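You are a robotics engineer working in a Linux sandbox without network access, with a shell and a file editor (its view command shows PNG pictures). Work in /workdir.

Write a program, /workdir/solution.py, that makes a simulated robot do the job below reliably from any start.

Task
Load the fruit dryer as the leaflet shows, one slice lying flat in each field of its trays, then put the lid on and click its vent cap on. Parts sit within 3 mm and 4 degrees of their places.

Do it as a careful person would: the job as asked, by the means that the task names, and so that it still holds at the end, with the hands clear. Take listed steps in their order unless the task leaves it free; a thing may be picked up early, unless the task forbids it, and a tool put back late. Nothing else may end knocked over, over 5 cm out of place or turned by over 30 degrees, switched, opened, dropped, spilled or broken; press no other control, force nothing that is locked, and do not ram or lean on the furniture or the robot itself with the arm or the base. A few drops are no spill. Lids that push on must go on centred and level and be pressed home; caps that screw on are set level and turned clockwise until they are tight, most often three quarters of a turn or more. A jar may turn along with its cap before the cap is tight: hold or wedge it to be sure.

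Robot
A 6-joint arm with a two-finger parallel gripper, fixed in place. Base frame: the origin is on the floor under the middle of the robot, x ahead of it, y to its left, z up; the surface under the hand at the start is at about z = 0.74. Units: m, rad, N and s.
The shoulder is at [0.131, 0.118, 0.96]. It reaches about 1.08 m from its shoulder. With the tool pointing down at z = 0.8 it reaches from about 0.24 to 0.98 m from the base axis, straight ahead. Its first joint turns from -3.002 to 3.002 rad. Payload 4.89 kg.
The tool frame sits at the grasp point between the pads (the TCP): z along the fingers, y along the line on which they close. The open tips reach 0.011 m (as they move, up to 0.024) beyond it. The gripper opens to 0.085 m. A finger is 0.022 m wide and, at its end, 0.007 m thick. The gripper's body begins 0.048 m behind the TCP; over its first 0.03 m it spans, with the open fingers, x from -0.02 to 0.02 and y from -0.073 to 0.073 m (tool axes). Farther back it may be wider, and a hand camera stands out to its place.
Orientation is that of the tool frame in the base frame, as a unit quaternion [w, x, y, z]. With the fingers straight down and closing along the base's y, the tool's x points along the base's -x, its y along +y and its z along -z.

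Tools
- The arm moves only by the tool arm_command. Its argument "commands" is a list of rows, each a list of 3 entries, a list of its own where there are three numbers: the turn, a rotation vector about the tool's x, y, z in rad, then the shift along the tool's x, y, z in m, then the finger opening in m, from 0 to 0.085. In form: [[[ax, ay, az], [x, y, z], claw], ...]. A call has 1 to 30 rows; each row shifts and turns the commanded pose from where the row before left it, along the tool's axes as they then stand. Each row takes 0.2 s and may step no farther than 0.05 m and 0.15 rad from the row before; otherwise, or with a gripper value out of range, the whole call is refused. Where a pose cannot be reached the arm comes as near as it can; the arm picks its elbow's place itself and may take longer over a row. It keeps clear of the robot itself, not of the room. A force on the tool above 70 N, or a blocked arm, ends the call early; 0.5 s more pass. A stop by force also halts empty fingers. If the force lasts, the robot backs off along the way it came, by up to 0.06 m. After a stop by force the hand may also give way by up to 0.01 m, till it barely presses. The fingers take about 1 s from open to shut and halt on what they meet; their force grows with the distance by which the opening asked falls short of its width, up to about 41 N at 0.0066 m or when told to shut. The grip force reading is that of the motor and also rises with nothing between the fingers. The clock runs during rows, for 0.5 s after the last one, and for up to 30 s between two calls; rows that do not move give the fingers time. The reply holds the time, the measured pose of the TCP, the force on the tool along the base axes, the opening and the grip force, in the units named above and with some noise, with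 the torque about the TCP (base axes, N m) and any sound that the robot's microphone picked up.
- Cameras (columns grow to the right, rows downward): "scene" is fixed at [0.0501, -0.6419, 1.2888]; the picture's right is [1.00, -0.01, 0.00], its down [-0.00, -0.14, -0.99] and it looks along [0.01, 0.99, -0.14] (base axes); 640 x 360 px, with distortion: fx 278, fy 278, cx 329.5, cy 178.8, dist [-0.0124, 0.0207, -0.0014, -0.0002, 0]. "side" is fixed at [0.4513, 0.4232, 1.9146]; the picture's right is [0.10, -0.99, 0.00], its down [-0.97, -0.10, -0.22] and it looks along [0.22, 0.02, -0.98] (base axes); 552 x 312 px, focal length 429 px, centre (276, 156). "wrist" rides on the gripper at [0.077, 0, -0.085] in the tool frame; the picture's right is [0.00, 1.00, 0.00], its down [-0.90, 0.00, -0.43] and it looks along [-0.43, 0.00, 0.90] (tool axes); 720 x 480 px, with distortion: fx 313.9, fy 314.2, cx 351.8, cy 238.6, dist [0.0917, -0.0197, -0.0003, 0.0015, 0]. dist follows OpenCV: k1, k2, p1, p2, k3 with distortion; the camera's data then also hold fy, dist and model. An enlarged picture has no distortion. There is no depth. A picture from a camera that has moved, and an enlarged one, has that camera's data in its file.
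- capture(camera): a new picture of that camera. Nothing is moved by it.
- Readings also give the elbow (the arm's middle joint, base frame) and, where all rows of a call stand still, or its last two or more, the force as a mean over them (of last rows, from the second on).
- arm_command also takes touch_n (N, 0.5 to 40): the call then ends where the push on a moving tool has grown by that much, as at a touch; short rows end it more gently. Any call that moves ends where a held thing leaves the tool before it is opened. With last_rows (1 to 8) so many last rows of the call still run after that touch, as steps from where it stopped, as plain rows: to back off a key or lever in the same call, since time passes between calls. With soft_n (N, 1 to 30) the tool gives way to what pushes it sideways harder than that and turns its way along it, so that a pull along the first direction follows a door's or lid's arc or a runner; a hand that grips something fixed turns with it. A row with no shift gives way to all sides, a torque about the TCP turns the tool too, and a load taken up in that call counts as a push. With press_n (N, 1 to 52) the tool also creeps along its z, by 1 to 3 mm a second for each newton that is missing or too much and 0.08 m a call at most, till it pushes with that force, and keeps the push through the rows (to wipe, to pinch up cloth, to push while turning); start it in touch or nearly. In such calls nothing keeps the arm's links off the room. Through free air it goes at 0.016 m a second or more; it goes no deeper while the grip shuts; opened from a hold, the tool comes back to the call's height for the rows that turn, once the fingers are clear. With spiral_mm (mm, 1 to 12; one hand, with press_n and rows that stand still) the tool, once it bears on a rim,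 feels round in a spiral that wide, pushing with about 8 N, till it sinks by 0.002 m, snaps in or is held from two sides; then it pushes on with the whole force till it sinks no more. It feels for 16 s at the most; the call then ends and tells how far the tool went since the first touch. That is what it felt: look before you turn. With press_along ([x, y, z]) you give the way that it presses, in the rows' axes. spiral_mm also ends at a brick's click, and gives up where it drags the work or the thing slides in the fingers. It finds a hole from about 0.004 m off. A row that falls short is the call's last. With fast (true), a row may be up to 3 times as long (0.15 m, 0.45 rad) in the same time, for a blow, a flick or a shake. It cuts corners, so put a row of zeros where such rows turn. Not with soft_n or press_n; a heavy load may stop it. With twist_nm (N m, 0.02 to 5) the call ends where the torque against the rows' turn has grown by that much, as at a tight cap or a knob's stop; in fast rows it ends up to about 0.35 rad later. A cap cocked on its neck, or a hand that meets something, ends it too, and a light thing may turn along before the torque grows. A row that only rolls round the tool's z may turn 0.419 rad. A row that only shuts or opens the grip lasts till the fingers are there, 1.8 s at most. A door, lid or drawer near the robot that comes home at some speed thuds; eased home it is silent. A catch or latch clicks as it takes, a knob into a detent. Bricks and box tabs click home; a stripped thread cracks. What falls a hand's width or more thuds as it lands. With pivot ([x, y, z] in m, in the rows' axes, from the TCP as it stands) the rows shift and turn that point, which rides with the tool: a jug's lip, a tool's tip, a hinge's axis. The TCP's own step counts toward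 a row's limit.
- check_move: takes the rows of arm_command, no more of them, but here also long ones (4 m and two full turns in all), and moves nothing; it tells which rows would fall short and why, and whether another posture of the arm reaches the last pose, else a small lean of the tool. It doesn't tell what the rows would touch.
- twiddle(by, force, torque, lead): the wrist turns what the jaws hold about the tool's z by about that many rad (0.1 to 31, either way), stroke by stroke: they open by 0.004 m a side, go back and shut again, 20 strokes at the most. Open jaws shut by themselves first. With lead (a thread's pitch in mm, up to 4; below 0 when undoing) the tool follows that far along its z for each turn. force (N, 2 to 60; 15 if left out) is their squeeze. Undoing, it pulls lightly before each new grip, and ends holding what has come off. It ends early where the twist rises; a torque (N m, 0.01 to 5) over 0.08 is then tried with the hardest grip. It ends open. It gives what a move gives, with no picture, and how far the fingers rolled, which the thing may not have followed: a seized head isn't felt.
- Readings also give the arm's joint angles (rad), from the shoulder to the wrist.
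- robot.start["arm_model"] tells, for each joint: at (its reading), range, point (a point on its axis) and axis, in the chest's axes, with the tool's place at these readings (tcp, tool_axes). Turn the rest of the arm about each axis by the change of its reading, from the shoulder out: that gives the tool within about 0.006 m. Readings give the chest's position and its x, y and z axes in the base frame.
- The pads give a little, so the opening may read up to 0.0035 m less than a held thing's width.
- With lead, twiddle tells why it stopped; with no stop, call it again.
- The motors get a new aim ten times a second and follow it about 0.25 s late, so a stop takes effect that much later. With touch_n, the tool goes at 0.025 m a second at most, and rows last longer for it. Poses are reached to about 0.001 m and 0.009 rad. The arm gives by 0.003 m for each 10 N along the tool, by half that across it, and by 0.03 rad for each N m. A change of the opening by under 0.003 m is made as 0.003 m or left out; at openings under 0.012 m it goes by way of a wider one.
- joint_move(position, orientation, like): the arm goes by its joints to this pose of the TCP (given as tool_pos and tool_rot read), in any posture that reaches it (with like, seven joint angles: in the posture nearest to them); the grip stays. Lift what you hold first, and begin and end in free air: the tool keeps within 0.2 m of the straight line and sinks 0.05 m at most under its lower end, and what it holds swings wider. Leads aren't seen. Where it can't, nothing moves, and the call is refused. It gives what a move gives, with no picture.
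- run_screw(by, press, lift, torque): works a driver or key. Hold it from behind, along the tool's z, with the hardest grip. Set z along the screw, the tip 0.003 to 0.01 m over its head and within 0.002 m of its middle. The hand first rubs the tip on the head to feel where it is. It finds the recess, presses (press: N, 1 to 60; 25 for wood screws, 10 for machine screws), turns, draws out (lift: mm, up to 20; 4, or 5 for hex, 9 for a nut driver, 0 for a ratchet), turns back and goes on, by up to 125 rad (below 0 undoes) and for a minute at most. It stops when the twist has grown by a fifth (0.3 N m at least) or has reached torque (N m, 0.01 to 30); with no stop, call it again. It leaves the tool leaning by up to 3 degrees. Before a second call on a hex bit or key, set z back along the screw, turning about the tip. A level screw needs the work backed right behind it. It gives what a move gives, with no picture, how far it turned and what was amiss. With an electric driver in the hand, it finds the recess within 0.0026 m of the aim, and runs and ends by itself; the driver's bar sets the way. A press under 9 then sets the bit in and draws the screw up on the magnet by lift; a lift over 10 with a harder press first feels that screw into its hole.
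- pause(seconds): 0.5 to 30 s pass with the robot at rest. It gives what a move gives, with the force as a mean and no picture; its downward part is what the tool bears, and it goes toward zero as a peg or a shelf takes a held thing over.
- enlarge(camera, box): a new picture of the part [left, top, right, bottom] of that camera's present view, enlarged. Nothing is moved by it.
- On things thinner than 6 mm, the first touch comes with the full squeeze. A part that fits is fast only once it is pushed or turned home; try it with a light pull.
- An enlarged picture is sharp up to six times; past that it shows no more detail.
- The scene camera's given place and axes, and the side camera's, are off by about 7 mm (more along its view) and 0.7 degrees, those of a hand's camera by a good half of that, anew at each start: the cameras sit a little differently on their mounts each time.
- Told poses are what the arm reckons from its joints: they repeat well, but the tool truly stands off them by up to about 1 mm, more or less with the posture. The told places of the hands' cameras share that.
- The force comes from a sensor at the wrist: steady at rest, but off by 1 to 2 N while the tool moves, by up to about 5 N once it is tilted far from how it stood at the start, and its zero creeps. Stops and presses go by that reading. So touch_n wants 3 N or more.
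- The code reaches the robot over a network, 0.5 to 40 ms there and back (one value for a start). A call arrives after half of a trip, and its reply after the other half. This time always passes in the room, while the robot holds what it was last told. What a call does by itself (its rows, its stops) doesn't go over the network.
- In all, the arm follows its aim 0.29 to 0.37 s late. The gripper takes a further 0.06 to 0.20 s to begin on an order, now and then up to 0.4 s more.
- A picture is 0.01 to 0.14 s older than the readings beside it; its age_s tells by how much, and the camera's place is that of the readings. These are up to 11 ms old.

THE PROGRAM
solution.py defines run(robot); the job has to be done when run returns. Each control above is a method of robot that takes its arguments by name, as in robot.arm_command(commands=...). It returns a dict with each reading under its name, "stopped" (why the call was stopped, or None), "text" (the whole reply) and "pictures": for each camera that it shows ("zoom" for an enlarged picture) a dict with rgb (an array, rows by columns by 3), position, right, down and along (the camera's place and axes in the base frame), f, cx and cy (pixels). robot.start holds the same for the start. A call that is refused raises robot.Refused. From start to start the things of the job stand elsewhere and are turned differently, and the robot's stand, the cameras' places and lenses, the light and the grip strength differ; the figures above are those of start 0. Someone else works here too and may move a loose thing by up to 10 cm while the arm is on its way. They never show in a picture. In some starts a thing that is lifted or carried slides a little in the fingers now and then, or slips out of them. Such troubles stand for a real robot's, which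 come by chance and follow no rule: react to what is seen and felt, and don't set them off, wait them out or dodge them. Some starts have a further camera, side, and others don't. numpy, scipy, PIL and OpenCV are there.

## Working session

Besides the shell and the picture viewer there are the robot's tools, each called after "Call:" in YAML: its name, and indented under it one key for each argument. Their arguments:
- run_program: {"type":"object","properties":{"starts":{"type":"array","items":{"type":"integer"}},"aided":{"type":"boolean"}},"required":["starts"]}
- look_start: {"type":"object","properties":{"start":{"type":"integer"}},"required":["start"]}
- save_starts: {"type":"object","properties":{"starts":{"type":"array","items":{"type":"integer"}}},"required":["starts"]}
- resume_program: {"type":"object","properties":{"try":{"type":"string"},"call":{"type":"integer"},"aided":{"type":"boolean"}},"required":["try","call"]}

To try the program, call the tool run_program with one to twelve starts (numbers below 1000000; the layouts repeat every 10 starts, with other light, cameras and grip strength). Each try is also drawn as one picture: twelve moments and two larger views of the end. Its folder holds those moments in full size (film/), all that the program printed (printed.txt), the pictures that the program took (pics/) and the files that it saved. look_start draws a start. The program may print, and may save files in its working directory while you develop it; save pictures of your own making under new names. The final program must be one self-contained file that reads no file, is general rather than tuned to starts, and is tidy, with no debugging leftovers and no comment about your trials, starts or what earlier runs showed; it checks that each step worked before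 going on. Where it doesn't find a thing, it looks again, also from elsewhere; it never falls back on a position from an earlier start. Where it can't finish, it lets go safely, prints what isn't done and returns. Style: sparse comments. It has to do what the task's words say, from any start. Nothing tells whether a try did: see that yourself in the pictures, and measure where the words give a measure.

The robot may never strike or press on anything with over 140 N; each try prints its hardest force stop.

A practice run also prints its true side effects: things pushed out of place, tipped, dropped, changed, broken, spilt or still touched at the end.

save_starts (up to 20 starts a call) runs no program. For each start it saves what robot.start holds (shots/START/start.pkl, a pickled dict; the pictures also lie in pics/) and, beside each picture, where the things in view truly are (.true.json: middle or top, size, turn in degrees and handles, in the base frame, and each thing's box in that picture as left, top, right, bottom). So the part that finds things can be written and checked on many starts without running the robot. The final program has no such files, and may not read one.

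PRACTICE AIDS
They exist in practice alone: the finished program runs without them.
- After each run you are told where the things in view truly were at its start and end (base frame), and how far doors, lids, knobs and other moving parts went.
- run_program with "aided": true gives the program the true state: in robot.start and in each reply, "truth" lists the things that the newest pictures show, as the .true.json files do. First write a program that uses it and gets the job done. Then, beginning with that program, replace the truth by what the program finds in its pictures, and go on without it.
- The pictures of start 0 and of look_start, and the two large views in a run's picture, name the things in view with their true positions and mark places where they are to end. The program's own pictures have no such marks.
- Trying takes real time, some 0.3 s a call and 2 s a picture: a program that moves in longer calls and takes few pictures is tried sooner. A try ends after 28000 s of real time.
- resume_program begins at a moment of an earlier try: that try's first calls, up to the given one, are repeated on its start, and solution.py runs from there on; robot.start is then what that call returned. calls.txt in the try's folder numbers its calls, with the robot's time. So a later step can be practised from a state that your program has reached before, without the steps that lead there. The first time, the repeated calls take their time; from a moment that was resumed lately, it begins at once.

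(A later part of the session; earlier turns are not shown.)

Call:
run_program:
  starts: [1,2,5,8,13,15]
  aided: true

```text
start 1: the program ran to its end; ended at 805 s after 405 calls; force stops 0; side effects: none; picture: runs/026_start1/film.png
truly, at the start (base frame, m): fruit dryer base middle [0.768, 0.44, 0.771], turned -89.0 degrees; drying tray middle [0.554, 0.72, 0.756], turned -89.0 degrees; pineapple ring middle [0.762, 0.258, 0.757], turned -89.0 degrees; pineapple ring middle [0.68, 0.172, 0.757], turned -22.0 degrees; pineapple ring middle [0.515, 0.083, 0.757], turned 45.0 degrees; pineapple ring middle [0.766, 0.09, 0.757], turned 112.0 degrees; pineapple ring middle [0.594, 0.254, 0.757], turned 179.0 degrees; pineapple ring middle [0.512, 0.167, 0.757], turned -114.0 degrees; drying tray middle [0.775, 0.705, 0.756], turned -99.0 degrees; orange slice middle [0.683, 0.088, 0.757], turned -89.0 degrees; orange slice middle [0.51, 0.251, 0.757], turned -22.0 degrees; orange slice middle [0.764, 0.174, 0.757], turned 45.0 degrees; kiwi slice middle [0.678, 0.256, 0.757], turned 112.0 degrees; kiwi slice middle [0.599, 0.086, 0.757], turned 179.0 degrees; kiwi slice middle [0.596, 0.17, 0.757], turned -114.0 degrees; dryer lid middle [0.568, 0.44, 0.758], turned -90.0 degrees
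truly, at the end (base frame, m): fruit dryer base middle [0.767, 0.44, 0.771], turned -88.0 degrees; drying tray middle [0.772, 0.441, 0.814], turned -88.0 degrees; pineapple ring middle [0.736, 0.365, 0.812], turned -103.0 degrees; pineapple ring middle [0.734, 0.439, 0.812], turned -22.0 degrees; pineapple ring middle [0.808, 0.516, 0.812], turned 46.0 degrees; pineapple ring middle [0.813, 0.368, 0.812], turned 113.0 degrees; pineapple ring middle [0.811, 0.442, 0.812], turned 180.0 degrees; pineapple ring middle [0.731, 0.513, 0.812], turned -113.0 degrees; drying tray middle [0.772, 0.441, 0.842], turned -88.0 degrees; orange slice middle [0.811, 0.443, 0.84], turned -88.0 degrees; orange slice middle [0.807, 0.518, 0.84], turned -21.0 degrees; orange slice middle [0.814, 0.368, 0.84], turned 27.0 degrees; kiwi slice middle [0.736, 0.366, 0.84], turned -131.0 degrees; kiwi slice middle [0.73, 0.514, 0.84], turned 179.0 degrees; kiwi slice middle [0.733, 0.439, 0.84], turned -114.0 degrees; dryer lid middle [0.772, 0.441, 0.872], turned -88.0 degrees
Looking again: the orange does not lie in the fingers as it should
Looking again: the orange does not lie in the fingers as it should
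Looking again: the kiwi does not lie in the fingers as it should
Looking again: the kiwi does not lie in the fingers as it should
Looking again: the fingers met something above the pineapple
Looking again: the pineapple is not in sight
Looking again: the cap does not lie in the fingers as it should
The dryer is loaded and closed.
calls {'pic': 141, 'call': 405} real 1173 cpu 101

start 2: the program ran to its end; ended at 705 s after 357 calls; force stops 0; side effects: none; picture: runs/026_start2/film.png
truly, at the start (base frame, m): fruit dryer base middle [0.765, 0.456, 0.771], turned -89.0 degrees; drying tray middle [0.565, 0.708, 0.756], turned -95.0 degrees; pineapple ring middle [0.797, 0.253, 0.757], turned -87.0 degrees; pineapple ring middle [0.718, 0.164, 0.757], turned -20.0 degrees; pineapple ring middle [0.556, 0.07, 0.757], turned 47.0 degrees; pineapple ring middle [0.807, 0.085, 0.757], turned 114.0 degrees; pineapple ring middle [0.629, 0.243, 0.757], turned -179.0 degrees; pineapple ring middle [0.551, 0.154, 0.757], turned -112.0 degrees; drying tray middle [0.782, 0.718, 0.756], turned -87.0 degrees; orange slice middle [0.723, 0.08, 0.757], turned -87.0 degrees; orange slice middle [0.546, 0.238, 0.757], turned -20.0 degrees; orange slice middle [0.802, 0.169, 0.757], turned 47.0 degrees; kiwi slice middle [0.713, 0.248, 0.757], turned 114.0 degrees; kiwi slice middle [0.639, 0.075, 0.757], turned -179.0 degrees; kiwi slice middle [0.634, 0.159, 0.757], turned -112.0 degrees; dryer lid middle [0.568, 0.44, 0.758], turned -90.0 degrees
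truly, at the end (base frame, m): fruit dryer base middle [0.765, 0.456, 0.771], turned -89.0 degrees; drying tray middle [0.77, 0.457, 0.814], turned -89.0 degrees; pineapple ring middle [0.811, 0.383, 0.812], turned -80.0 degrees; pineapple ring middle [0.731, 0.456, 0.812], turned -13.0 degrees; pineapple ring middle [0.807, 0.532, 0.812], turned 43.0 degrees; pineapple ring middle [0.733, 0.382, 0.812], turned 121.0 degrees; pineapple ring middle [0.809, 0.458, 0.812], turned -179.0 degrees; pineapple ring middle [0.731, 0.529, 0.812], turned -110.0 degrees; drying tray middle [0.77, 0.457, 0.842], turned -89.0 degrees; orange slice middle [0.81, 0.457, 0.84], turned -94.0 degrees; orange slice middle [0.807, 0.532, 0.84], turned -13.0 degrees; orange slice middle [0.811, 0.384, 0.84], turned 36.0 degrees; kiwi slice middle [0.733, 0.382, 0.84], turned 119.0 degrees; kiwi slice middle [0.729, 0.53, 0.84], turned -172.0 degrees; kiwi slice middle [0.731, 0.456, 0.84], turned -122.0 degrees; dryer lid middle [0.77, 0.457, 0.872], turned -89.0 degrees
Looking again: the tray does not lie in the fingers as it should
Looking again: the pineapple does not lie in the fingers as it should
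Looking again: the orange does not lie in the fingers as it should
Looking again: a slice of orange does not lie flat
The dryer is loaded and closed.
calls {'pic': 119, 'call': 357} real 1097 cpu 84

start 5: the program ran to its end; ended at 692 s after 343 calls; force stops 0; side effects: none; picture: runs/026_start5/film.png
truly, at the start (base frame, m): fruit dryer base middle [0.769, 0.424, 0.771], turned -89.0 degrees; drying tray middle [0.571, 0.698, 0.756], turned -91.0 degrees; pineapple ring middle [0.791, 0.241, 0.757], turned -90.0 degrees; pineapple ring middle [0.707, 0.157, 0.757], turned -23.0 degrees; pineapple ring middle [0.539, 0.073, 0.757], turned 44.0 degrees; pineapple ring middle [0.791, 0.073, 0.757], turned 111.0 degrees; pineapple ring middle [0.623, 0.241, 0.757], turned 178.0 degrees; pineapple ring middle [0.539, 0.157, 0.757], turned -115.0 degrees; drying tray middle [0.77, 0.707, 0.756], turned -92.0 degrees; orange slice middle [0.707, 0.073, 0.757], turned -90.0 degrees; orange slice middle [0.539, 0.241, 0.757], turned -23.0 degrees; orange slice middle [0.791, 0.157, 0.757], turned 44.0 degrees; kiwi slice middle [0.707, 0.241, 0.757], turned 111.0 degrees; kiwi slice middle [0.623, 0.073, 0.757], turned 178.0 degrees; kiwi slice middle [0.623, 0.157, 0.757], turned -115.0 degrees; dryer lid middle [0.575, 0.436, 0.758], turned -86.0 degrees
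truly, at the end (base frame, m): fruit dryer base middle [0.769, 0.424, 0.771], turned -89.0 degrees; drying tray middle [0.773, 0.425, 0.814], turned -89.0 degrees; pineapple ring middle [0.812, 0.352, 0.812], turned -104.0 degrees; pineapple ring middle [0.733, 0.424, 0.812], turned -23.0 degrees; pineapple ring middle [0.81, 0.5, 0.812], turned 44.0 degrees; pineapple ring middle [0.736, 0.351, 0.812], turned 111.0 degrees; pineapple ring middle [0.812, 0.426, 0.812], turned 179.0 degrees; pineapple ring middle [0.733, 0.499, 0.812], turned -116.0 degrees; drying tray middle [0.772, 0.425, 0.842], turned -89.0 degrees; orange slice middle [0.811, 0.426, 0.84], turned -87.0 degrees; orange slice middle [0.81, 0.502, 0.84], turned -145.0 degrees; orange slice middle [0.812, 0.352, 0.84], turned 47.0 degrees; kiwi slice middle [0.734, 0.351, 0.84], turned 28.0 degrees; kiwi slice middle [0.733, 0.425, 0.84], turned 180.0 degrees; kiwi slice middle [0.732, 0.499, 0.84], turned -112.0 degrees; dryer lid middle [0.772, 0.425, 0.872], turned -89.0 degrees
Looking again: the kiwi does not lie in the fingers as it should
Looking again: the orange does not lie in the fingers as it should
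The dryer is loaded and closed.
calls {'pic': 115, 'call': 343} real 1084 cpu 77

start 8: the program ran to its end; ended at 1057 s after 517 calls; force stops 0; side effects: none; picture: runs/026_start8/film.png
truly, at the start (base frame, m): fruit dryer base middle [0.761, 0.429, 0.771], turned -89.0 degrees; drying tray middle [0.577, 0.713, 0.756], turned -89.0 degrees; pineapple ring middle [0.761, 0.25, 0.757], turned -87.0 degrees; pineapple ring middle [0.681, 0.162, 0.757], turned -20.0 degrees; pineapple ring middle [0.517, 0.071, 0.757], turned 47.0 degrees; pineapple ring middle [0.769, 0.082, 0.757], turned 114.0 degrees; pineapple ring middle [0.593, 0.242, 0.757], turned -179.0 degrees; pineapple ring middle [0.513, 0.155, 0.757], turned -112.0 degrees; drying tray middle [0.777, 0.7, 0.756], turned -83.0 degrees; orange slice middle [0.685, 0.078, 0.757], turned -87.0 degrees; orange slice middle [0.51, 0.239, 0.757], turned -20.0 degrees; orange slice middle [0.765, 0.166, 0.757], turned 47.0 degrees; kiwi slice middle [0.677, 0.246, 0.757], turned 114.0 degrees; kiwi slice middle [0.601, 0.074, 0.757], turned -179.0 degrees; kiwi slice middle [0.597, 0.158, 0.757], turned -112.0 degrees; dryer lid middle [0.56, 0.449, 0.758], turned -89.0 degrees
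truly, at the end (base frame, m): fruit dryer base middle [0.761, 0.429, 0.771], turned -89.0 degrees; drying tray middle [0.766, 0.43, 0.814], turned -89.0 degrees; pineapple ring middle [0.728, 0.355, 0.812], turned -97.0 degrees; pineapple ring middle [0.727, 0.429, 0.812], turned -30.0 degrees; pineapple ring middle [0.803, 0.505, 0.812], turned 42.0 degrees; pineapple ring middle [0.806, 0.357, 0.812], turned 104.0 degrees; pineapple ring middle [0.805, 0.431, 0.812], turned 170.0 degrees; pineapple ring middle [0.725, 0.504, 0.812], turned -126.0 degrees; drying tray middle [0.766, 0.43, 0.842], turned -89.0 degrees; orange slice middle [0.805, 0.431, 0.84], turned -96.0 degrees; orange slice middle [0.803, 0.506, 0.84], turned -32.0 degrees; orange slice middle [0.806, 0.358, 0.84], turned 50.0 degrees; kiwi slice middle [0.729, 0.356, 0.84], turned 131.0 degrees; kiwi slice middle [0.726, 0.504, 0.84], turned 170.0 degrees; kiwi slice middle [0.727, 0.43, 0.84], turned -119.0 degrees; dryer lid middle [0.767, 0.431, 0.872], turned -89.0 degrees
Looking again: the tray does not lie in the fingers as it should
Looking again: the pineapple does not lie in the fingers as it should
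Looking again: the pineapple does not lie in the fingers as it should
Looking again: the pineapple does not lie in the fingers as it should
Looking again: the orange does not lie in the fingers as it should
Looking again: the kiwi does not lie in the fingers as it should
Looking again: the cap does not lie in the fingers as it should
Looking again: the cap does not lie in the fingers as it should
The dryer is loaded and closed.
calls {'pic': 177, 'call': 517} real 1632 cpu 167

start 13: the program ran to its end; ended at 1928 s after 813 calls; force stops 0; side effects: none; picture: runs/026_start13/film.png
truly, at the start (base frame, m): fruit dryer base middle [0.76, 0.44, 0.771], turned -90.0 degrees; drying tray middle [0.584, 0.721, 0.756], turned -91.0 degrees; pineapple ring middle [0.76, 0.258, 0.757], turned -90.0 degrees; pineapple ring middle [0.676, 0.174, 0.757], turned -23.0 degrees; pineapple ring middle [0.508, 0.091, 0.757], turned 44.0 degrees; pineapple ring middle [0.76, 0.09, 0.757], turned 111.0 degrees; pineapple ring middle [0.592, 0.258, 0.757], turned 178.0 degrees; pineapple ring middle [0.508, 0.175, 0.757], turned -115.0 degrees; drying tray middle [0.778, 0.713, 0.756], turned -84.0 degrees; orange slice middle [0.676, 0.09, 0.757], turned -90.0 degrees; orange slice middle [0.508, 0.259, 0.757], turned -23.0 degrees; orange slice middle [0.76, 0.174, 0.757], turned 44.0 degrees; kiwi slice middle [0.676, 0.258, 0.757], turned 111.0 degrees; kiwi slice middle [0.592, 0.09, 0.757], turned 178.0 degrees; kiwi slice middle [0.592, 0.174, 0.757], turned -115.0 degrees; dryer lid middle [0.57, 0.441, 0.758], turned -89.0 degrees
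truly, at the end (base frame, m): fruit dryer base middle [0.764, 0.442, 0.771], turned -92.0 degrees; drying tray middle [0.769, 0.442, 0.814], turned -92.0 degrees; pineapple ring middle [0.806, 0.367, 0.812], turned -104.0 degrees; pineapple ring middle [0.808, 0.441, 0.812], turned -80.0 degrees; pineapple ring middle [0.809, 0.514, 0.812], turned 39.0 degrees; pineapple ring middle [0.73, 0.443, 0.812], turned 118.0 degrees; pineapple ring middle [0.733, 0.517, 0.812], turned 178.0 degrees; pineapple ring middle [0.729, 0.369, 0.812], turned -111.0 degrees; drying tray middle [0.769, 0.442, 0.842], turned -92.0 degrees; orange slice middle [0.808, 0.441, 0.84], turned -107.0 degrees; orange slice middle [0.811, 0.515, 0.84], turned -36.0 degrees; orange slice middle [0.784, 0.265, 0.757], turned 36.0 degrees; kiwi slice middle [0.676, 0.258, 0.757], turned 107.0 degrees; kiwi slice middle [0.731, 0.443, 0.84], turned 158.0 degrees; kiwi slice middle [0.733, 0.517, 0.84], turned -127.0 degrees; dryer lid middle [0.57, 0.441, 0.758], turned -89.0 degrees
Looking again: the pineapple is hard to reach
Looking again: the fingers met something above the pineapple
Looking again: the fingers met something above the pineapple
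Looking again: the pineapple does not lie in the fingers as it should
Looking again: the pineapple does not lie in the fingers as it should
Looking again: the pineapple does not lie in the fingers as it should
Looking again: the kiwi does not lie in the fingers as it should
Looking again: the orange does not lie in the fingers as it should
Looking again: a slice of orange does not lie flat
Looking again: the orange does not lie in the fingers as it should
Looking again: the kiwi does not lie in the fingers as it should
Looking again: the kiwi caught on something
Looking again: the fingers met something above the orange
Looking again: the fingers met something above the orange
Looking again: the fingers met something above the orange
Looking again: the fingers met something above the orange
Looking again: the fingers met something above the orange
Looking again: the fingers met something above the orange
Looking again: the fingers met something above the orange
Looking again: the fingers met something above the orange
Looking again: the fingers met something above the orange
Looking again: the fingers met something above the orange
Looking again: the fingers met something above the orange
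Looking again: the fingers met something above the orange
Looking again: the fingers met something above the orange
Looking again: the fingers met something above the orange
Looking again: the fingers met something above the orange
Looking again: the fingers met something above the orange
Looking again: the fingers met something above the orange
Looking again: the fingers met something above the orange
Looking again: the fingers met something above the orange
Looking again: the fingers met something above the orange
Not done: fill it, put the lid on, put the cap on, click the cap home
calls {'pic': 273, 'call': 813} real 2605 cpu 429

start 15: the program ran to its end; ended at 1062 s after 436 calls; force stops 0; side effects: none; picture: runs/026_start15/film.png
truly, at the start (base frame, m): fruit dryer base middle [0.769, 0.424, 0.771], turned -89.0 degrees; drying tray middle [0.571, 0.698, 0.756], turned -91.0 degrees; pineapple ring middle [0.791, 0.241, 0.757], turned -90.0 degrees; pineapple ring middle [0.707, 0.157, 0.757], turned -23.0 degrees; pineapple ring middle [0.539, 0.073, 0.757], turned 44.0 degrees; pineapple ring middle [0.791, 0.073, 0.757], turned 111.0 degrees; pineapple ring middle [0.623, 0.241, 0.757], turned 178.0 degrees; pineapple ring middle [0.539, 0.157, 0.757], turned -115.0 degrees; drying tray middle [0.77, 0.707, 0.756], turned -92.0 degrees; orange slice middle [0.707, 0.073, 0.757], turned -90.0 degrees; orange slice middle [0.539, 0.241, 0.757], turned -23.0 degrees; orange slice middle [0.791, 0.157, 0.757], turned 44.0 degrees; kiwi slice middle [0.707, 0.241, 0.757], turned 111.0 degrees; kiwi slice middle [0.623, 0.073, 0.757], turned 178.0 degrees; kiwi slice middle [0.623, 0.157, 0.757], turned -115.0 degrees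; dryer lid middle [0.575, 0.436, 0.758], turned -86.0 degrees
truly, at the end (base frame, m): fruit dryer base middle [0.769, 0.424, 0.771], turned -89.0 degrees; drying tray middle [0.773, 0.425, 0.814], turned -89.0 degrees; pineapple ring middle [0.813, 0.351, 0.812], turned -108.0 degrees; pineapple ring middle [0.735, 0.349, 0.812], turned -26.0 degrees; pineapple ring middle [0.811, 0.5, 0.812], turned 40.0 degrees; pineapple ring middle [0.734, 0.425, 0.812], turned 107.0 degrees; pineapple ring middle [0.811, 0.426, 0.812], turned 175.0 degrees; pineapple ring middle [0.732, 0.499, 0.812], turned -119.0 degrees; drying tray middle [0.741, 0.8, 0.756], turned -94.0 degrees; orange slice middle [0.707, 0.073, 0.757], turned -90.0 degrees; orange slice middle [0.539, 0.241, 0.757], turned -23.0 degrees; orange slice middle [0.791, 0.157, 0.757], turned 44.0 degrees; kiwi slice middle [0.707, 0.241, 0.757], turned 111.0 degrees; kiwi slice middle [0.623, 0.073, 0.757], turned 178.0 degrees; kiwi slice middle [0.623, 0.157, 0.757], turned -115.0 degrees; dryer lid middle [0.575, 0.436, 0.758], turned -86.0 degrees
Looking again: the pineapple does not lie in the fingers as it should
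Looking again: the pineapple does not lie in the fingers as it should
Looking again: the fingers missed the tray
Looking again: a move was cut short: out of reach
Looking again: there is no room to draw the tray near
Looking again: a move was cut short: out of reach
Looking again: there is no room to draw the tray near
Looking again: a move was cut short: out of reach
Looking again: there is no room to draw the tray near
Looking again: a move was cut short: out of reach
Looking again: there is no room to draw the tray near
Looking again: a move was cut short: out of reach
Looking again: there is no room to draw the tray near
Looking again: a move was cut short: out of reach
Looking again: there is no room to draw the tray near
Looking again: a move was cut short: out of reach
Looking again: there is no room to draw the tray near
Looking again: a move was cut short: out of reach
Looking again: there is no room to draw the tray near
Looking again: a move was cut short: out of reach
Looking again: there is no room to draw the tray near
Looking again: a move was cut short: out of reach
Looking again: there is no room to draw the tray near
Looking again: there is no room to draw the tray near
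Looking again: there is no room to draw the tray near
Looking again: a move was cut short: out of reach
Not done: set the second tray, fill it, put the lid on, put the cap on, click the cap home
calls {'pic': 156, 'call': 436} real 1611 cpu 355
```

```bash
cd /workdir; n=$(grep -n "fingers missed the tray" runs/026_start15/log.txt | head -1 | cut -d: -f1); sed -n "$((n-50)),$((n+75))p" runs/026_start15/log.txt | grep -v "fit V.*sup 0\.[0-4]" | cut -c1-260
```

```text
      < lower_onto = 0.0003
      > release  0.0047
        #173 t357.8 n1 [0.8125, 0.351, 0.8298] F [-0.1, 0.6, -0.3] w 0.0605 0.1
        #174 t359.2 n4 [0.8125, 0.3509, 0.864] F [-0.2, -0.1, -0.3] w 0.0605 0.0
< fill = False
> view_stack 
  #175 t361.7 n9 [0.8012, 0.4285, 0.9823] F [0.4, 0.4, -0.8] w 0.0853 0.0
  #176 PIC 63
  > follow_stack  V63
    fit V63 1134 [0.7720 0.4250 0.7990 y-88.8 t0.0] -> [0.7718 0.4255 0.7985 y-88.8 t0.0] sup 0.71 sp 0.10
  < follow_stack = True
< view_stack = V63
> fill  V63 
  > note_laid  V63
    fit V63 156 [0.7308 0.5005 0.8080 y0.0 t0.0] -> [0.7309 0.4999 0.8081 y-0.0 t0.0] sup 1.00 sp 0.14
    fit V63 156 [0.8108 0.4265 0.8080 y0.0 t0.0] -> [0.8105 0.4268 0.8081 y-0.0 t0.0] sup 1.00 sp 0.16
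    fit V63 156 [0.8088 0.5005 0.8080 y0.0 t0.0] -> [0.8098 0.5008 0.8080 y-0.0 t0.0] sup 1.00 sp 0.19
    fit V63 156 [0.8108 0.3525 0.8080 y0.0 t0.0] -> [0.8118 0.3521 0.8081 y0.0 t0.0] sup 0.95 sp 0.18
    fit V63 156 [0.7348 0.3505 0.8080 y0.0 t0.0] -> [0.7342 0.3500 0.8083 y0.0 t0.0] sup 0.87 sp 0.13
    fit V63 156 [0.7328 0.4265 0.8080 y0.0 t0.0] -> [0.7332 0.4256 0.8083 y-0.0 t0.0] sup 0.85 sp 0.09
< fill = True
> stack_up  tray
  > next_loose  tray
  < next_loose = [0.7693 0.7083 0.7408 y87.6 t0.0]
  > draw_near  [0.7693 0.7083 0.7408 y87.6 t0.0]
    #177 t364.5 n7 [0.7388, 0.6753, 0.9462] F [0.0, 1.1, 0.3] w 0.0853 0.2
    #178 PIC 64
    fit V64 1134 [0.7693 0.7083 0.7408 y87.6 t0.0] -> [0.7691 0.7079 0.7405 y87.6 t0.1] sup 1.00 sp 0.11
    #179 t367.7 n10 [0.6881, 0.6514, 0.8284] F [-0.3, 0.3, -0.3] w 0.0248 0.1
      #180 t371.1 n14 [0.6883, 0.6513, 0.7786] F [0.1, 1.3, 0.0] w 0.0248 0.0
    < lower  [0.6882 0.6512 0.7782 y-92.4 t179.9] = 0.0004
    #181 t372.6 n1 [0.6883, 0.6513, 0.7787] F [0.1, 1.0, 0.0] w 0.0 35.6
  ! draw_near Mishap('the fingers missed the tray')
! stack_up Mishap('the fingers missed the tray')
> let_go 
  #182 t373.8 n1 [0.6883, 0.6513, 0.7787] F [0.2, 1.0, -0.2] w 0.0129 0.1
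  #183 t375.6 n6 [0.6806, 0.6449, 0.8868] F [0.1, 0.6, -0.3] w 0.0129 0.0
  #184 t377.5 n1 [0.6805, 0.6449, 0.8868] F [0.3, 0.8, -0.3] w 0.0853 0.1
> recover  tray [0.7693 0.7083 0.7408 y87.6 t0.0]
  > find_stray  tray [0.7693 0.7083 0.7408 y87.6 t0.0]
    #185 t380.4 n12 [0.784, 0.4163, 0.9692] F [0.2, 2.0, -1.2] w 0.0853 0.1 out of reach, approached as far as the arm can: row 11 (row 11: joint 3 at its end (1 is at the shoulder); sho
  ! find_stray Mishap('a move was cut short: out of reach')
! recover Mishap('a move was cut short: out of reach')
> let_go 
  #186 t381.4 n2 [0.7702, 0.4093, 0.968] F [0.8, 2.2, -0.6] w 0.0853 0.0
  #187 t382.3 n1 [0.7703, 0.4095, 0.9683] F [0.7, 2.2, -0.6] w 0.0853 0.1
> view_stack 
  #188 t388.9 n30 [0.7845, 0.4159, 0.9772] F [0.1, 1.1, -1.1] w 0.0853 0.1
  #189 t391.4 n9 [0.8006, 0.424, 0.9825] F [0.3, 0.3, -0.8] w 0.0853 0.0
  #190 PIC 65
  > follow_stack  V65
    fit V65 1134 [0.7718 0.4255 0.7990 y-88.8 t0.0] -> [0.7719 0.4254 0.7987 y-88.8 t0.0] sup 0.71 sp 0.09
  < follow_stack = True
< view_stack = V65
> fill  V65 
  > note_laid  V65
    fit V65 156 [0.7309 0.5004 0.8080 y0.0 t0.0] -> [0.7310 0.4999 0.8081 y-0.0 t0.0] sup 1.00 sp 0.13
    fit V65 156 [0.8109 0.4264 0.8080 y0.0 t0.0] -> [0.8108 0.4267 0.8081 y-0.0 t0.0] sup 0.95 sp 0.16
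    fit V65 156 [0.8089 0.5004 0.8080 y0.0 t0.0] -> [0.8100 0.5008 0.8081 y-0.0 t0.0] sup 1.00 sp 0.19
    fit V65 156 [0.8109 0.3524 0.8080 y0.0 t0.0] -> [0.8120 0.3519 0.8081 y-0.0 t0.0] sup 0.97 sp 0.19
    fit V65 156 [0.7349 0.3504 0.8080 y0.0 t0.0] -> [0.7343 0.3498 0.8083 y0.0 t0.0] sup 0.88 sp 0.13
    fit V65 156 [0.7329 0.4264 0.8080 y0.0 t0.0] -> [0.7333 0.4256 0.8083 y-0.0 t0.0] sup 0.78 sp 0.09
< fill = True
> stack_up  tray
  > next_loose  tray
    > survey 
      #191 t393.6 n5 [0.6959, 0.3798, 1.0676] F [0.5, 0.7, -0.4] w 0.0853 0.0
      #192 PIC 66
      fit V66 1134 [0.7388 0.7624 0.7410 y85.9 t0.0] -> [0.7379 0.7642 0.7410 y86.0 t0.1] sup 0.54 sp 0.40
      fit V66 1134 [0.7399 0.7919 0.7410 y86.0 t0.1] -> [0.7399 0.7918 0.7409 y85.9 t0.0] sup 0.85 sp 0.39
      fit V66 1136 [0.5748 0.4344 0.7410 y94.5 t0.0] -> [0.5747 0.4360 0.7409 y94.0 t0.0] sup 0.84 sp 0.15
```

```bash
cd /workdir; grep -n "DROP\|HUNT\|! \(take\|pick_up\|put_back\|find_stray\|set_down\|fill\)\|> pick_up\|> nudge\|> lay " runs/026_start13/log.txt | grep -v "! fill Mishap('the" | sed 's/marks.*truth/T/' | cut -c1-165 | head -120
```

```text
383:  > lay  pineapple (-0.0740 0.0390)
450:  > lay  pineapple (-0.0740 -0.0390)
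518:  > lay  pineapple (0.0000 0.0390)
589:  > lay  pineapple (0.0000 -0.0390)
670:  > lay  pineapple (0.0740 0.0390)
1026:  > lay  pineapple (0.0740 -0.0390)
1030:    ! take Mishap('the pineapple is hard to reach')
1046:    HUNT pineapple [46, 47, 48, 49] [0.8062 0.3663 0.8116 y162.9 t10.0] 0.5740096563865035 T (0.0045 (0.8060 0.3670 0.8120) 0) cpu 6
1050:  > pick_up  pineapple [0.8062 0.3663 0.8116 y162.9 t10.0] 
1054:  ! pick_up Mishap('the fingers met something above the pineapple')
1070:    HUNT pineapple [50, 51, 52, 53] [0.8067 0.3673 0.8068 y-29.1 t1.0] 0.6342402403477317 T (0.0009 (0.8060 0.3670 0.8120) 0) cpu 6
1074:  > pick_up  pineapple [0.8067 0.3673 0.8068 y-29.1 t1.0] 
1078:  ! pick_up Mishap('the fingers met something above the pineapple')
1093:    HUNT pineapple [54, 55, 56, 57] [0.8093 0.4410 0.8064 y76.1 t0.5] 0.5997078906866409 T (0.0007 (0.8090 0.4410 0.8120) 0) cpu 6
1097:  > pick_up  pineapple [0.8093 0.4410 0.8064 y76.1 t0.5] 
1125:    HUNT pineapple [59, 60, 61, 62] [0.7608 0.2586 0.7513 y-69.7 t1.8] 1.8187591409022352 T (0.0012 (0.7600 0.2590 0.7570) 0) cpu 6
1163:  > lay  pineapple (0.0000 0.0390)
1522:  > lay  pineapple (0.0740 -0.0390)
1541:      DROP pineapple 12 18
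1567:    HUNT pineapple [77, 78, 79, 80] [0.6407 0.2946 0.7518 y-7.8 t1.3] 1.7729462786482943 T (0.0010 (0.6400 0.2940 0.7570) 0) cpu 5
1571:  > pick_up  pineapple [0.6407 0.2946 0.7518 y-7.8 t1.3] 
1601:    HUNT pineapple [82, 83, 84, 85] [0.5929 0.2579 0.7510 y-72.1 t1.5] 1.7842190799180877 T (0.0010 (0.5930 0.2580 0.7570) 0) cpu 6
1639:  > lay  pineapple (0.0740 -0.0390)
1658:      DROP pineapple 4 15
1684:    HUNT pineapple [91, 92, 93, 94] [0.6159 0.2754 0.7515 y48.1 t0.8] 1.7883774511408992 T (0.0007 (0.6160 0.2750 0.7570) 0) cpu 6
1722:  > lay  pineapple (0.0740 -0.0390)
1741:      DROP pineapple 8 19
1767:    HUNT pineapple [100, 101, 102, 103] [0.6264 0.2846 0.7515 y141.3 t1.5] 1.6645975450594879 T (0.0009 (0.6260 0.2840 0.7570) 0) cpu 6
1771:  > pick_up  pineapple [0.6264 0.2846 0.7515 y141.3 t1.5] 
1799:    HUNT pineapple [105, 106, 107, 108] [0.6769 0.1743 0.7510 y114.0 t2.1] 1.6943960827314575 T (0.0010 (0.6770 0.1740 0.7570) 0) cpu 6
1837:  > lay  pineapple (0.0740 -0.0390)
1998:  > lay  kiwi (-0.0740 -0.0390)
2019:      DROP kiwi 9 28
2054:    HUNT kiwi [124, 125, 126, 127] [0.6258 0.1761 0.7578 y-63.0 t18.8] 1.6063950252259265 T (0.0016 (0.6270 0.1760 0.7640) 17) cpu 5
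2058:  > pick_up  kiwi [0.6258 0.1761 0.7578 y-63.0 t18.8] 
2088:    HUNT kiwi [129, 130, 131, 132] [0.5923 0.2580 0.7514 y-131.6 t1.4] 1.8134604383822093 T (0.0007 (0.5920 0.2580 0.7570) 0) cpu 5
2131:  > lay  orange (-0.0740 0.0390)
2208:  > lay  orange (0.0000 0.0390)
2229:      DROP orange 10 28
2255:    HUNT orange [142, 143, 144, 145] [0.7252 0.2144 0.7556 y166.1 t12.1] 1.3558461727539575 T (0.0017 (0.7240 0.2150 0.7620) 11) cpu 5
2259:  > pick_up  orange [0.7252 0.2144 0.7556 y166.1 t12.1] 
2288:    HUNT orange [147, 148, 149, 150] [0.6761 0.1748 0.7498 y-31.8 t6.0] 1.324704035779618 T (0.0023 (0.6760 0.1750 0.7570) 0) cpu 6
2330:  > lay  kiwi (-0.0740 -0.0390)
2408:  > lay  orange (0.0000 0.0390)
2479:! fill Mishap('a slice of orange does not lie flat')
2493:    HUNT orange [160, 161, 162, 163] [0.8088 0.4405 0.8337 y-33.7 t3.3] 1.2025841760677756 T (0.0017 (0.8080 0.4400 0.8400) 0) cpu 6
2536:  > lay  kiwi (0.0000 -0.0390)
2610:  > lay  orange (0.0740 0.0390)
2629:      DROP orange 12 19
2655:    HUNT orange [173, 174, 175, 176] [0.7845 0.2653 0.7511 y81.3 t1.0] 1.4973687257711914 T (0.0010 (0.7840 0.2650 0.7570) 0) cpu 6
2694:  > lay  kiwi (0.0740 -0.0390)
2737:    HUNT kiwi [182, 183, 184, 185] [0.6778 0.2579 0.7515 y-107.2 t2.0] 1.630866457973187 T (0.0005 (0.6780 0.2580 0.7570) 0) cpu 5
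2776:  > lay  kiwi (0.0740 -0.0390)
2812:    ! set_down Mishap('the kiwi caught on something')
2841:    HUNT kiwi [191, 192, 193, 194] [0.6767 0.2579 0.7514 y-69.1 t1.7] 1.7278180041599303 T (0.0011 (0.6760 0.2580 0.7570) 0) cpu 5
2887:  > pick_up  orange [0.8115 0.5143 0.8351 y-0.0 t0.0] 
2891:  ! pick_up Mishap('the fingers met something above the orange')
2906:    HUNT orange [198, 199, 200, 201] [0.8119 0.5147 0.8350 y142.6 t1.0] 1.2337550002524014 T (0.0009 (0.8110 0.5150 0.8400) 0) cpu 5
2910:  > pick_up  orange [0.8119 0.5147 0.8350 y142.6 t1.0] 
2914:  ! pick_up Mishap('the fingers met something above the orange')
2929:    HUNT orange [202, 203, 204, 205] [0.8120 0.5148 0.8348 y116.5 t1.2] 1.1517219734685449 T (0.0009 (0.8110 0.5150 0.8400) 0) cpu 6
2933:  > pick_up  orange [0.8120 0.5148 0.8348 y116.5 t1.2] 
2937:  ! pick_up Mishap('the fingers met something above the orange')
2952:    HUNT orange [206, 207, 208, 209] [0.8122 0.5148 0.8343 y96.3 t1.3] 1.2210543499551 T (0.0013 (0.8110 0.5150 0.8400) 0) cpu 6
2956:  > pick_up  orange [0.8122 0.5148 0.8343 y96.3 t1.3] 
2960:  ! pick_up Mishap('the fingers met something above the orange')
2975:    HUNT orange [210, 211, 212, 213] [0.8120 0.5149 0.8346 y-178.7 t0.8] 1.1475285495733925 T (0.0010 (0.8110 0.5150 0.8400) 0) cpu 6
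2979:  > pick_up  orange [0.8120 0.5149 0.8346 y-178.7 t0.8] 
2983:  ! pick_up Mishap('the fingers met something above the orange')
2999:    HUNT orange [214, 215, 216, 217] [0.8120 0.5149 0.8345 y-102.8 t0.8] 1.178923536322359 T (0.0011 (0.8110 0.5150 0.8400) 0) cpu 5
3003:  > pick_up  orange [0.8120 0.5149 0.8345 y-102.8 t0.8] 
3007:  ! pick_up Mishap('the fingers met something above the orange')
3023:    HUNT orange [218, 219, 220, 221] [0.8120 0.5147 0.8347 y-103.4 t0.6] 1.170639236141873 T (0.0010 (0.8110 0.5150 0.8400) 0) cpu 5
3027:  > pick_up  orange [0.8120 0.5147 0.8347 y-103.4 t0.6] 
3031:  ! pick_up Mishap('the fingers met something above the orange')
3047:    HUNT orange [222, 223, 224, 225] [0.8119 0.5147 0.8348 y-82.7 t1.0] 1.2495272121798728 T (0.0009 (0.8110 0.5150 0.8400) 0) cpu 6
3051:  > pick_up  orange [0.8119 0.5147 0.8348 y-82.7 t1.0] 
3055:  ! pick_up Mishap('the fingers met something above the orange')
3071:    HUNT orange [226, 227, 228, 229] [0.8122 0.5147 0.8345 y160.3 t0.8] 1.1502398046927909 T (0.0012 (0.8110 0.5150 0.8400) 0) cpu 6
3075:  > pick_up  orange [0.8122 0.5147 0.8345 y160.3 t0.8] 
3079:  ! pick_up Mishap('the fingers met something above the orange')
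3095:    HUNT orange [230, 231, 232, 233] [0.8122 0.5149 0.8346 y128.9 t0.9] 1.169113121946978 T (0.0012 (0.8110 0.5150 0.8400) 0) cpu 6
3099:  > pick_up  orange [0.8122 0.5149 0.8346 y128.9 t0.9] 
3103:  ! pick_up Mishap('the fingers met something above the orange')
3119:    HUNT orange [234, 235, 236, 237] [0.8123 0.5149 0.8345 y-136.5 t1.1] 1.2227502814264848 T (0.0013 (0.8110 0.5150 0.8400) 0) cpu 5
3123:  > pick_up  orange [0.8123 0.5149 0.8345 y-136.5 t1.1] 
3127:  ! pick_up Mishap('the fingers met something above the orange')
3143:    HUNT orange [238, 239, 240, 241] [0.8120 0.5148 0.8346 y-100.1 t0.8] 1.126159664428311 T (0.0010 (0.8110 0.5150 0.8400) 0) cpu 6
3147:  > pick_up  orange [0.8120 0.5148 0.8346 y-100.1 t0.8] 
3151:  ! pick_up Mishap('the fingers met something above the orange')
3167:    HUNT orange [242, 243, 244, 245] [0.8119 0.5147 0.8350 y-99.3 t0.9] 1.1745681554743586 T (0.0009 (0.8110 0.5150 0.8400) 0) cpu 6
3171:  > pick_up  orange [0.8119 0.5147 0.8350 y-99.3 t0.9] 
3175:  ! pick_up Mishap('the fingers met something above the orange')
3191:    HUNT orange [246, 247, 248, 249] [0.8122 0.5148 0.8346 y-49.0 t0.8] 1.1490758497660638 T (0.0012 (0.8110 0.5150 0.8400) 0) cpu 6
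3195:  > pick_up  orange [0.8122 0.5148 0.8346 y-49.0 t0.8] 
3199:  ! pick_up Mishap('the fingers met something above the orange')
3215:    HUNT orange [250, 251, 252, 253] [0.8121 0.5150 0.8344 y-19.7 t0.8] 1.1273161339428017 T (0.0012 (0.8110 0.5150 0.8400) 0) cpu 5
3219:  > pick_up  orange [0.8121 0.5150 0.8344 y-19.7 t0.8] 
3223:  ! pick_up Mishap('the fingers met something above the orange')
3239:    HUNT orange [254, 255, 256, 257] [0.8121 0.5149 0.8347 y5.3 t0.9] 1.1663449650908762 T (0.0011 (0.8110 0.5150 0.8400) 0) cpu 6
3243:  > pick_up  orange [0.8121 0.5149 0.8347 y5.3 t0.9] 
3247:  ! pick_up Mishap('the fingers met something above the orange')
3263:    HUNT orange [258, 259, 260, 261] [0.8121 0.5149 0.8341 y179.0 t1.1] 1.1309632518730497 T (0.0014 (0.8110 0.5150 0.8400) 0) cpu 5
3267:  > pick_up  orange [0.8121 0.5149 0.8341 y179.0 t1.1] 
3271:  ! pick_up Mishap('the fingers met something above the orange')
3287:    HUNT orange [262, 263, 264, 265] [0.8123 0.5148 0.8345 y-137.9 t1.2] 1.2091729829958637 T (0.0013 (0.8110 0.5150 0.8400) 0) cpu 5
3291:  > pick_up  orange [0.8123 0.5148 0.8345 y-137.9 t1.2] 
3295:  ! pick_up Mishap('the fingers met something above the orange')
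3311:    HUNT orange [266, 267, 268, 269] [0.8123 0.5147 0.8346 y179.0 t0.7] 1.1778607623784072 T (0.0013 (0.8110 0.5150 0.8400) 0) cpu 5
3315:  > pick_up  orange [0.8123 0.5147 0.8346 y179.0 t0.7] 
3319:  ! pick_up Mishap('the fingers met something above the orange')
3335:    HUNT orange [270, 271, 272, 273] [0.8122 0.5148 0.8346 y-84.5 t1.2] 1.2606712156233286 T (0.0012 (0.8110 0.5150 0.8400) 0) cpu 5
3339:  > pick_up  orange [0.8122 0.5148 0.8346 y-84.5 t1.2] 
3343:  ! pick_up Mishap('the fingers met something above the orange')
```

```bash
cd /workdir; sed -n '2860,2892p' runs/026_start13/log.txt | cut -c1-170;  sed -n '2900,2912p' runs/026_start13/log.txt | cut -c1-170; echo ......; sed -n '670,1032p' runs/026_start13/log.txt | grep -v "fit V.*sup 0\.[0-4]" | grep -v "fit V.* \(1134\|1136\|120\|84\) .*" | cut -c1-150 | awk 'NR<75 || NR>150' | head -130
```

```text
  > follow_stack  V197
    fit V197 1134 [0.7696 0.4416 0.8259 y88.2 t0.0] -> [0.7693 0.4417 0.8255 y88.2 t0.0] sup 0.62 sp 0.10
  < follow_stack = True
< view_stack = V197
> fill  V197 
  > note_laid  V197
    fit V197 156 [0.8123 0.5147 0.8349 y0.0 t0.0] -> [0.8112 0.5138 0.8346 y0.0 t0.0] sup 0.51 sp 0.19
    fit V197 156 [0.8083 0.4407 0.8349 y0.0 t0.0] -> [0.8068 0.4411 0.8347 y-0.0 t0.0] sup 0.25 sp 0.18
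    fit V197 156 [0.7403 0.4427 0.8349 y0.0 t0.0] -> [0.7406 0.4437 0.8348 y0.0 t0.0] sup 0.22 sp 0.12
    fit V197 156 [0.7363 0.5087 0.8349 y0.0 t0.0] -> [0.7367 0.5114 0.8349 y-0.0 t0.0] sup 0.19 sp 0.16
    fit V197 156 [0.7323 0.5247 0.8349 y0.0 t0.0] -> [0.7297 0.5250 0.8349 y0.0 t0.0] sup 0.08 sp 0.29
    fit V197 156 [0.7203 0.4447 0.8349 y0.0 t0.0] -> [0.7217 0.4439 0.8349 y0.0 t0.0] sup 0.15 sp 0.15
    fit V197 156 [0.8303 0.4407 0.8349 y0.0 t0.0] -> [0.8310 0.4403 0.8350 y-0.0 t0.0] sup 0.11 sp 0.31
    fit V197 156 [0.7983 0.5067 0.8349 y0.0 t0.0] -> [0.8043 0.5097 0.8349 y0.0 t0.0] sup 0.11 sp 0.27
    fit V197 120 [0.8083 0.4407 0.8349 y0.0 t0.0] -> [0.8090 0.4402 0.8344 y0.0 t0.0] sup 0.43 sp 0.14
    fit V197 120 [0.8103 0.5127 0.8349 y0.0 t0.0] -> [0.8115 0.5143 0.8351 y-0.0 t0.0] sup 1.00 sp 0.15
    fit V197 120 [0.7323 0.5107 0.8349 y0.0 t0.0] -> [0.7312 0.5119 0.8350 y0.0 t0.0] sup 0.10 sp 0.12
    fit V197 120 [0.7283 0.4467 0.8349 y0.0 t0.0] -> [0.7320 0.4468 0.8347 y0.0 t0.0] sup 0.28 sp 0.10
    fit V197 120 [0.7983 0.3747 0.8349 y0.0 t0.0] -> [0.8030 0.3745 0.8350 y-0.0 t0.0] sup 0.16 sp 0.17
    fit V197 120 [0.7403 0.4347 0.8349 y0.0 t0.0] -> [0.7362 0.4401 0.8350 y0.0 t0.0] sup 0.14 sp 0.12
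    fit V197 120 [0.8263 0.5087 0.8349 y0.0 t0.0] -> [0.8303 0.5082 0.8348 y-0.0 t0.0] sup 0.26 sp 0.19
    fit V197 84 [0.7323 0.5167 0.8349 y0.0 t0.0] -> [0.7331 0.5169 0.8345 y-0.0 t0.0] sup 1.00 sp 0.11
    fit V197 84 [0.7303 0.4427 0.8349 y0.0 t0.0] -> [0.7309 0.4429 0.8348 y0.0 t0.0] sup 1.00 sp 0.07
    fit V197 84 [0.8083 0.4407 0.8349 y0.0 t0.0] -> [0.8082 0.4436 0.8349 y-0.0 t0.0] sup 0.20 sp 0.24
    fit V197 84 [0.8083 0.5167 0.8349 y0.0 t0.0] -> [0.8079 0.5159 0.8349 y-0.0 t0.0] sup 0.19 sp 0.25
    fit V197 84 [0.8183 0.5087 0.8349 y0.0 t0.0] -> [0.8133 0.5107 0.8349 y-0.0 t0.0] sup 0.17 sp 0.30
    fit V197 84 [0.7323 0.3767 0.8349 y0.0 t0.0] -> [0.7336 0.3766 0.8349 y-0.0 t0.0] sup 0.00 sp 0.17
  > pick_up  orange [0.8115 0.5143 0.8351 y-0.0 t0.0] 
    #565 t1218.5 n9 [0.8035, 0.5095, 0.906] F [0.2, -0.4, -0.1] w 0.0684 0.0
      #566 t1221.2 n14 [0.8038, 0.5096, 0.8681] F [0.3, -0.4, 0.8] w 0.0684 0.1 stopped in row 11: the force on the tool changed by as much as was asked; the commanded po
    < lower  [0.8034 0.5096 0.8559 y-150.0 t168.5] = 0.0122
  ! pick_up Mishap('the fingers met something above the orange')
! fill Mishap('the fingers met something above the orange')
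    #571 t1233.2 n12 [0.767, 0.4737, 1.0227] F [0.8, -1.2, -0.8] w 0.0853 0.1
    #572 PIC 199
    #573 t1236.2 n11 [0.7511, 0.5519, 1.0196] F [0.1, -1.4, -0.7] w 0.0853 0.0
    #574 PIC 200
    #575 t1239.2 n11 [0.7934, 0.4973, 1.0288] F [0.0, -0.5, -0.9] w 0.0853 0.0
    #576 PIC 201
    HUNT orange [198, 199, 200, 201] [0.8119 0.5147 0.8350 y142.6 t1.0] 1.2337550002524014 marks [[0.27, 0.79, 0.75, 0.83], [0.13, 0.63, 0.57, 0.62]] truth (0.0009 (0.811
  < find_stray = [0.8119 0.5147 0.8350 y142.6 t1.0]
  > slide_home  orange [0.8119 0.5147 0.8350 y142.6 t1.0]
  < slide_home = False
  > pick_up  orange [0.8119 0.5147 0.8350 y142.6 t1.0] 
    #577 t1250.0 n6 [0.8048, 0.5079, 0.9058] F [0.5, -0.4, -0.4] w 0.0684 0.0
      #578 t1252.6 n14 [0.8049, 0.5077, 0.8701] F [0.8, -0.5, 0.8] w 0.0684 0.4 stopped in row 11: the force on the tool changed by as much as was asked; the commanded po
......
  > lay  pineapple (0.0740 0.0390)
    > next_loose  pineapple
    < next_loose = [0.7608 0.2582 0.7518 y0.0 t0.0]
    > take  pineapple [0.7608 0.2582 0.7518 y0.0 t0.0] ((0.7565 0.0000) (0.5065 0.0000) (1.0065 0.0000))
      #98 t195.6 n12 [0.7609, 0.2579, 0.8238] F [-0.2, -0.6, 0.5] w 0.0707 0.1
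      #99 PIC 37
      fit V37 156 [0.7608 0.2582 0.7518 y0.0 t0.0] -> [0.7608 0.2581 0.7517 y-0.0 t0.6] sup 1.00 sp 0.23
        #100 t201.4 n26 [0.7611, 0.2583, 0.7675] F [-0.4, -0.2, 1.3] w 0.0707 0.2 stopped in row 26: the force on the tool changed by as much as was a
      < lower  [0.7608 0.2581 0.7739 y-122.3 t180.0] 0.0110 = -0.0064
      #101 t202.5 n2 [0.7611, 0.2582, 0.7743] F [-0.3, -0.8, -0.2] w 0.0707 0.1
      > close_on  pineapple [0.7607 0.2580 0.7521 y57.7 t0.0]
        #102 t204.3 n5 [0.76, 0.2586, 0.7747] F [-0.5, -0.1, -0.2] w 0.0567 6.8
      > check_hold 
        #103 PIC 38
        fit V38 156 [0.7600 0.2584 0.7521 y57.7 t0.0] -> [0.7607 0.2584 0.7519 y57.7 t1.2] sup 1.00 sp 0.16
        fit V38 156 [0.7600 0.2584 0.7521 y57.7 t0.0] -> [0.7606 0.2582 0.7523 y57.7 t0.9] sup 0.96 sp 0.16
      < check_hold = V38
    < take = [0.7607 0.2580 0.7521 y57.7 t0.0]
    > carry_to  [0.8066 0.3670 0.8069 y43.3 t0.0]
      #104 t207.7 n13 [0.806, 0.3669, 0.8695] F [-0.5, -0.7, 0.2] w 0.0567 6.6
      > check_hold 
        #105 PIC 39
        fit V39 156 [0.8058 0.3666 0.8469 y43.6 t0.5] -> [0.8059 0.3669 0.8469 y43.6 t1.6] sup 0.82 sp 0.16
        fit V39 156 [0.8058 0.3666 0.8469 y43.6 t0.5] -> [0.8059 0.3667 0.8471 y43.6 t1.1] sup 0.79 sp 0.15
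      < check_hold = V39
    < carry_to = V39
    > follow_stack  V39
    < follow_stack = True
    > set_down  [0.8063 0.3670 0.8069 y43.4 t0.0]
      > lower_onto  [0.8063 0.3670 0.8069 y43.4 t0.0] 0.0010
          #106 t211.6 n15 [0.8066, 0.3671, 0.8294] F [-0.5, -0.5, 2.0] w 0.0567 6.5
        < lower  [0.8064 0.3671 0.8295 y-136.7 t179.7] 0.0010 = -0.0001
      < lower_onto = -0.0001
      > release  0.0047
        #107 t213.1 n1 [0.806, 0.3672, 0.8283] F [-1.9, -0.8, -0.3] w 0.0603 0.1
        #108 t214.6 n4 [0.8061, 0.3672, 0.8634] F [-0.3, -0.2, -0.1] w 0.0603 0.2
< fill = False
> view_stack 
  #109 t217.1 n9 [0.7979, 0.4416, 0.9812] F [-0.6, -0.7, -0.2] w 0.0853 0.0
  #110 PIC 40
  > follow_stack  V40
  < follow_stack = True
< view_stack = V40
> fill  V40 
  > note_laid  V40
    fit V40 156 [0.7322 0.5169 0.8069 y0.0 t0.0] -> [0.7332 0.5175 0.8070 y0.0 t0.0] sup 1.00 sp 0.13
    fit V40 156 [0.8082 0.4409 0.8069 y0.0 t0.0] -> [0.8088 0.4412 0.8070 y-0.0 t0.0] sup 0.95 sp 0.16
    fit V40 156 [0.8062 0.3669 0.8069 y0.0 t0.0] -> [0.8065 0.3672 0.8070 y0.0 t0.0] sup 1.00 sp 0.18
    fit V40 156 [0.8102 0.5149 0.8069 y0.0 t0.0] -> [0.8097 0.5147 0.8070 y-0.0 t0.0] sup 1.00 sp 0.18
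    fit V40 156 [0.7302 0.4429 0.8069 y0.0 t0.0] -> [0.7303 0.4435 0.8073 y-0.0 t0.0] sup 0.76 sp 0.09
  > next_loose  pineapple
    > survey 
      #111 t219.4 n5 [0.6963, 0.3796, 1.0667] F [0.0, -0.5, 0.2] w 0.0853 0.0
      #112 PIC 41
      #113 t226.2 n7 [0.5744, 0.1469, 1.0653] F [0.0, 0.2, 0.0] w 0.0853 0.0
      #114 PIC 42
      fit V42 156 [0.5094 0.1742 0.7519 y0.0 t0.0] -> [0.5084 0.1740 0.7520 y-0.0 t0.0] sup 0.96 sp 0.15
      fit V42 156 [0.8594 0.4042 0.7519 y0.0 t0.0] -> [0.8570 0.4067 0.7519 y-0.0 t0.0] sup 0.52 sp 0.44
      #115 t233.2 n9 [0.4044, 0.4604, 1.0672] F [0.0, -0.7, 0.5] w 0.0853 0.0
      #116 PIC 43
      fit V43 156 [0.7958 0.4415 0.7519 y0.0 t0.0] -> [0.7926 0.4490 0.7519 y0.0 t0.0] sup 0.57 sp 0.41
      #117 t240.1 n8 [0.5468, 0.6898, 1.064] F [-0.3, -1.1, 0.5] w 0.0853 0.0
      #118 PIC 44
      fit V44 156 [0.9449 1.0490 0.7519 y0.0 t0.0] -> [0.9376 1.0501 0.7519 y-0.0 t0.0] sup 0.54 sp 0.63
      fit V44 156 [0.9389 0.8850 0.7519 y0.0 t0.0] -> [0.9399 0.8813 0.7519 y0.0 t0.0] sup 0.50 sp 0.51
      #119 t248.5 n16 [0.8842, 0.1339, 1.0653] F [-0.4, -0.5, 0.7] w 0.0853 0.1
      #120 PIC 45
  < next_loose = [0.8570 0.4067 0.7519 y-0.0 t0.0]
  > lay  pineapple (0.0740 -0.0390)
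    > next_loose  pineapple
    < next_loose = [0.8570 0.4067 0.7519 y-0.0 t0.0]
    > take  pineapple [0.8570 0.4067 0.7519 y-0.0 t0.0] ((0.7564 0.0000) (0.5064 0.0000) (1.0064 0.0000))
    ! take Mishap('the pineapple is hard to reach')
  ! lay Mishap('the pineapple is hard to reach')
```

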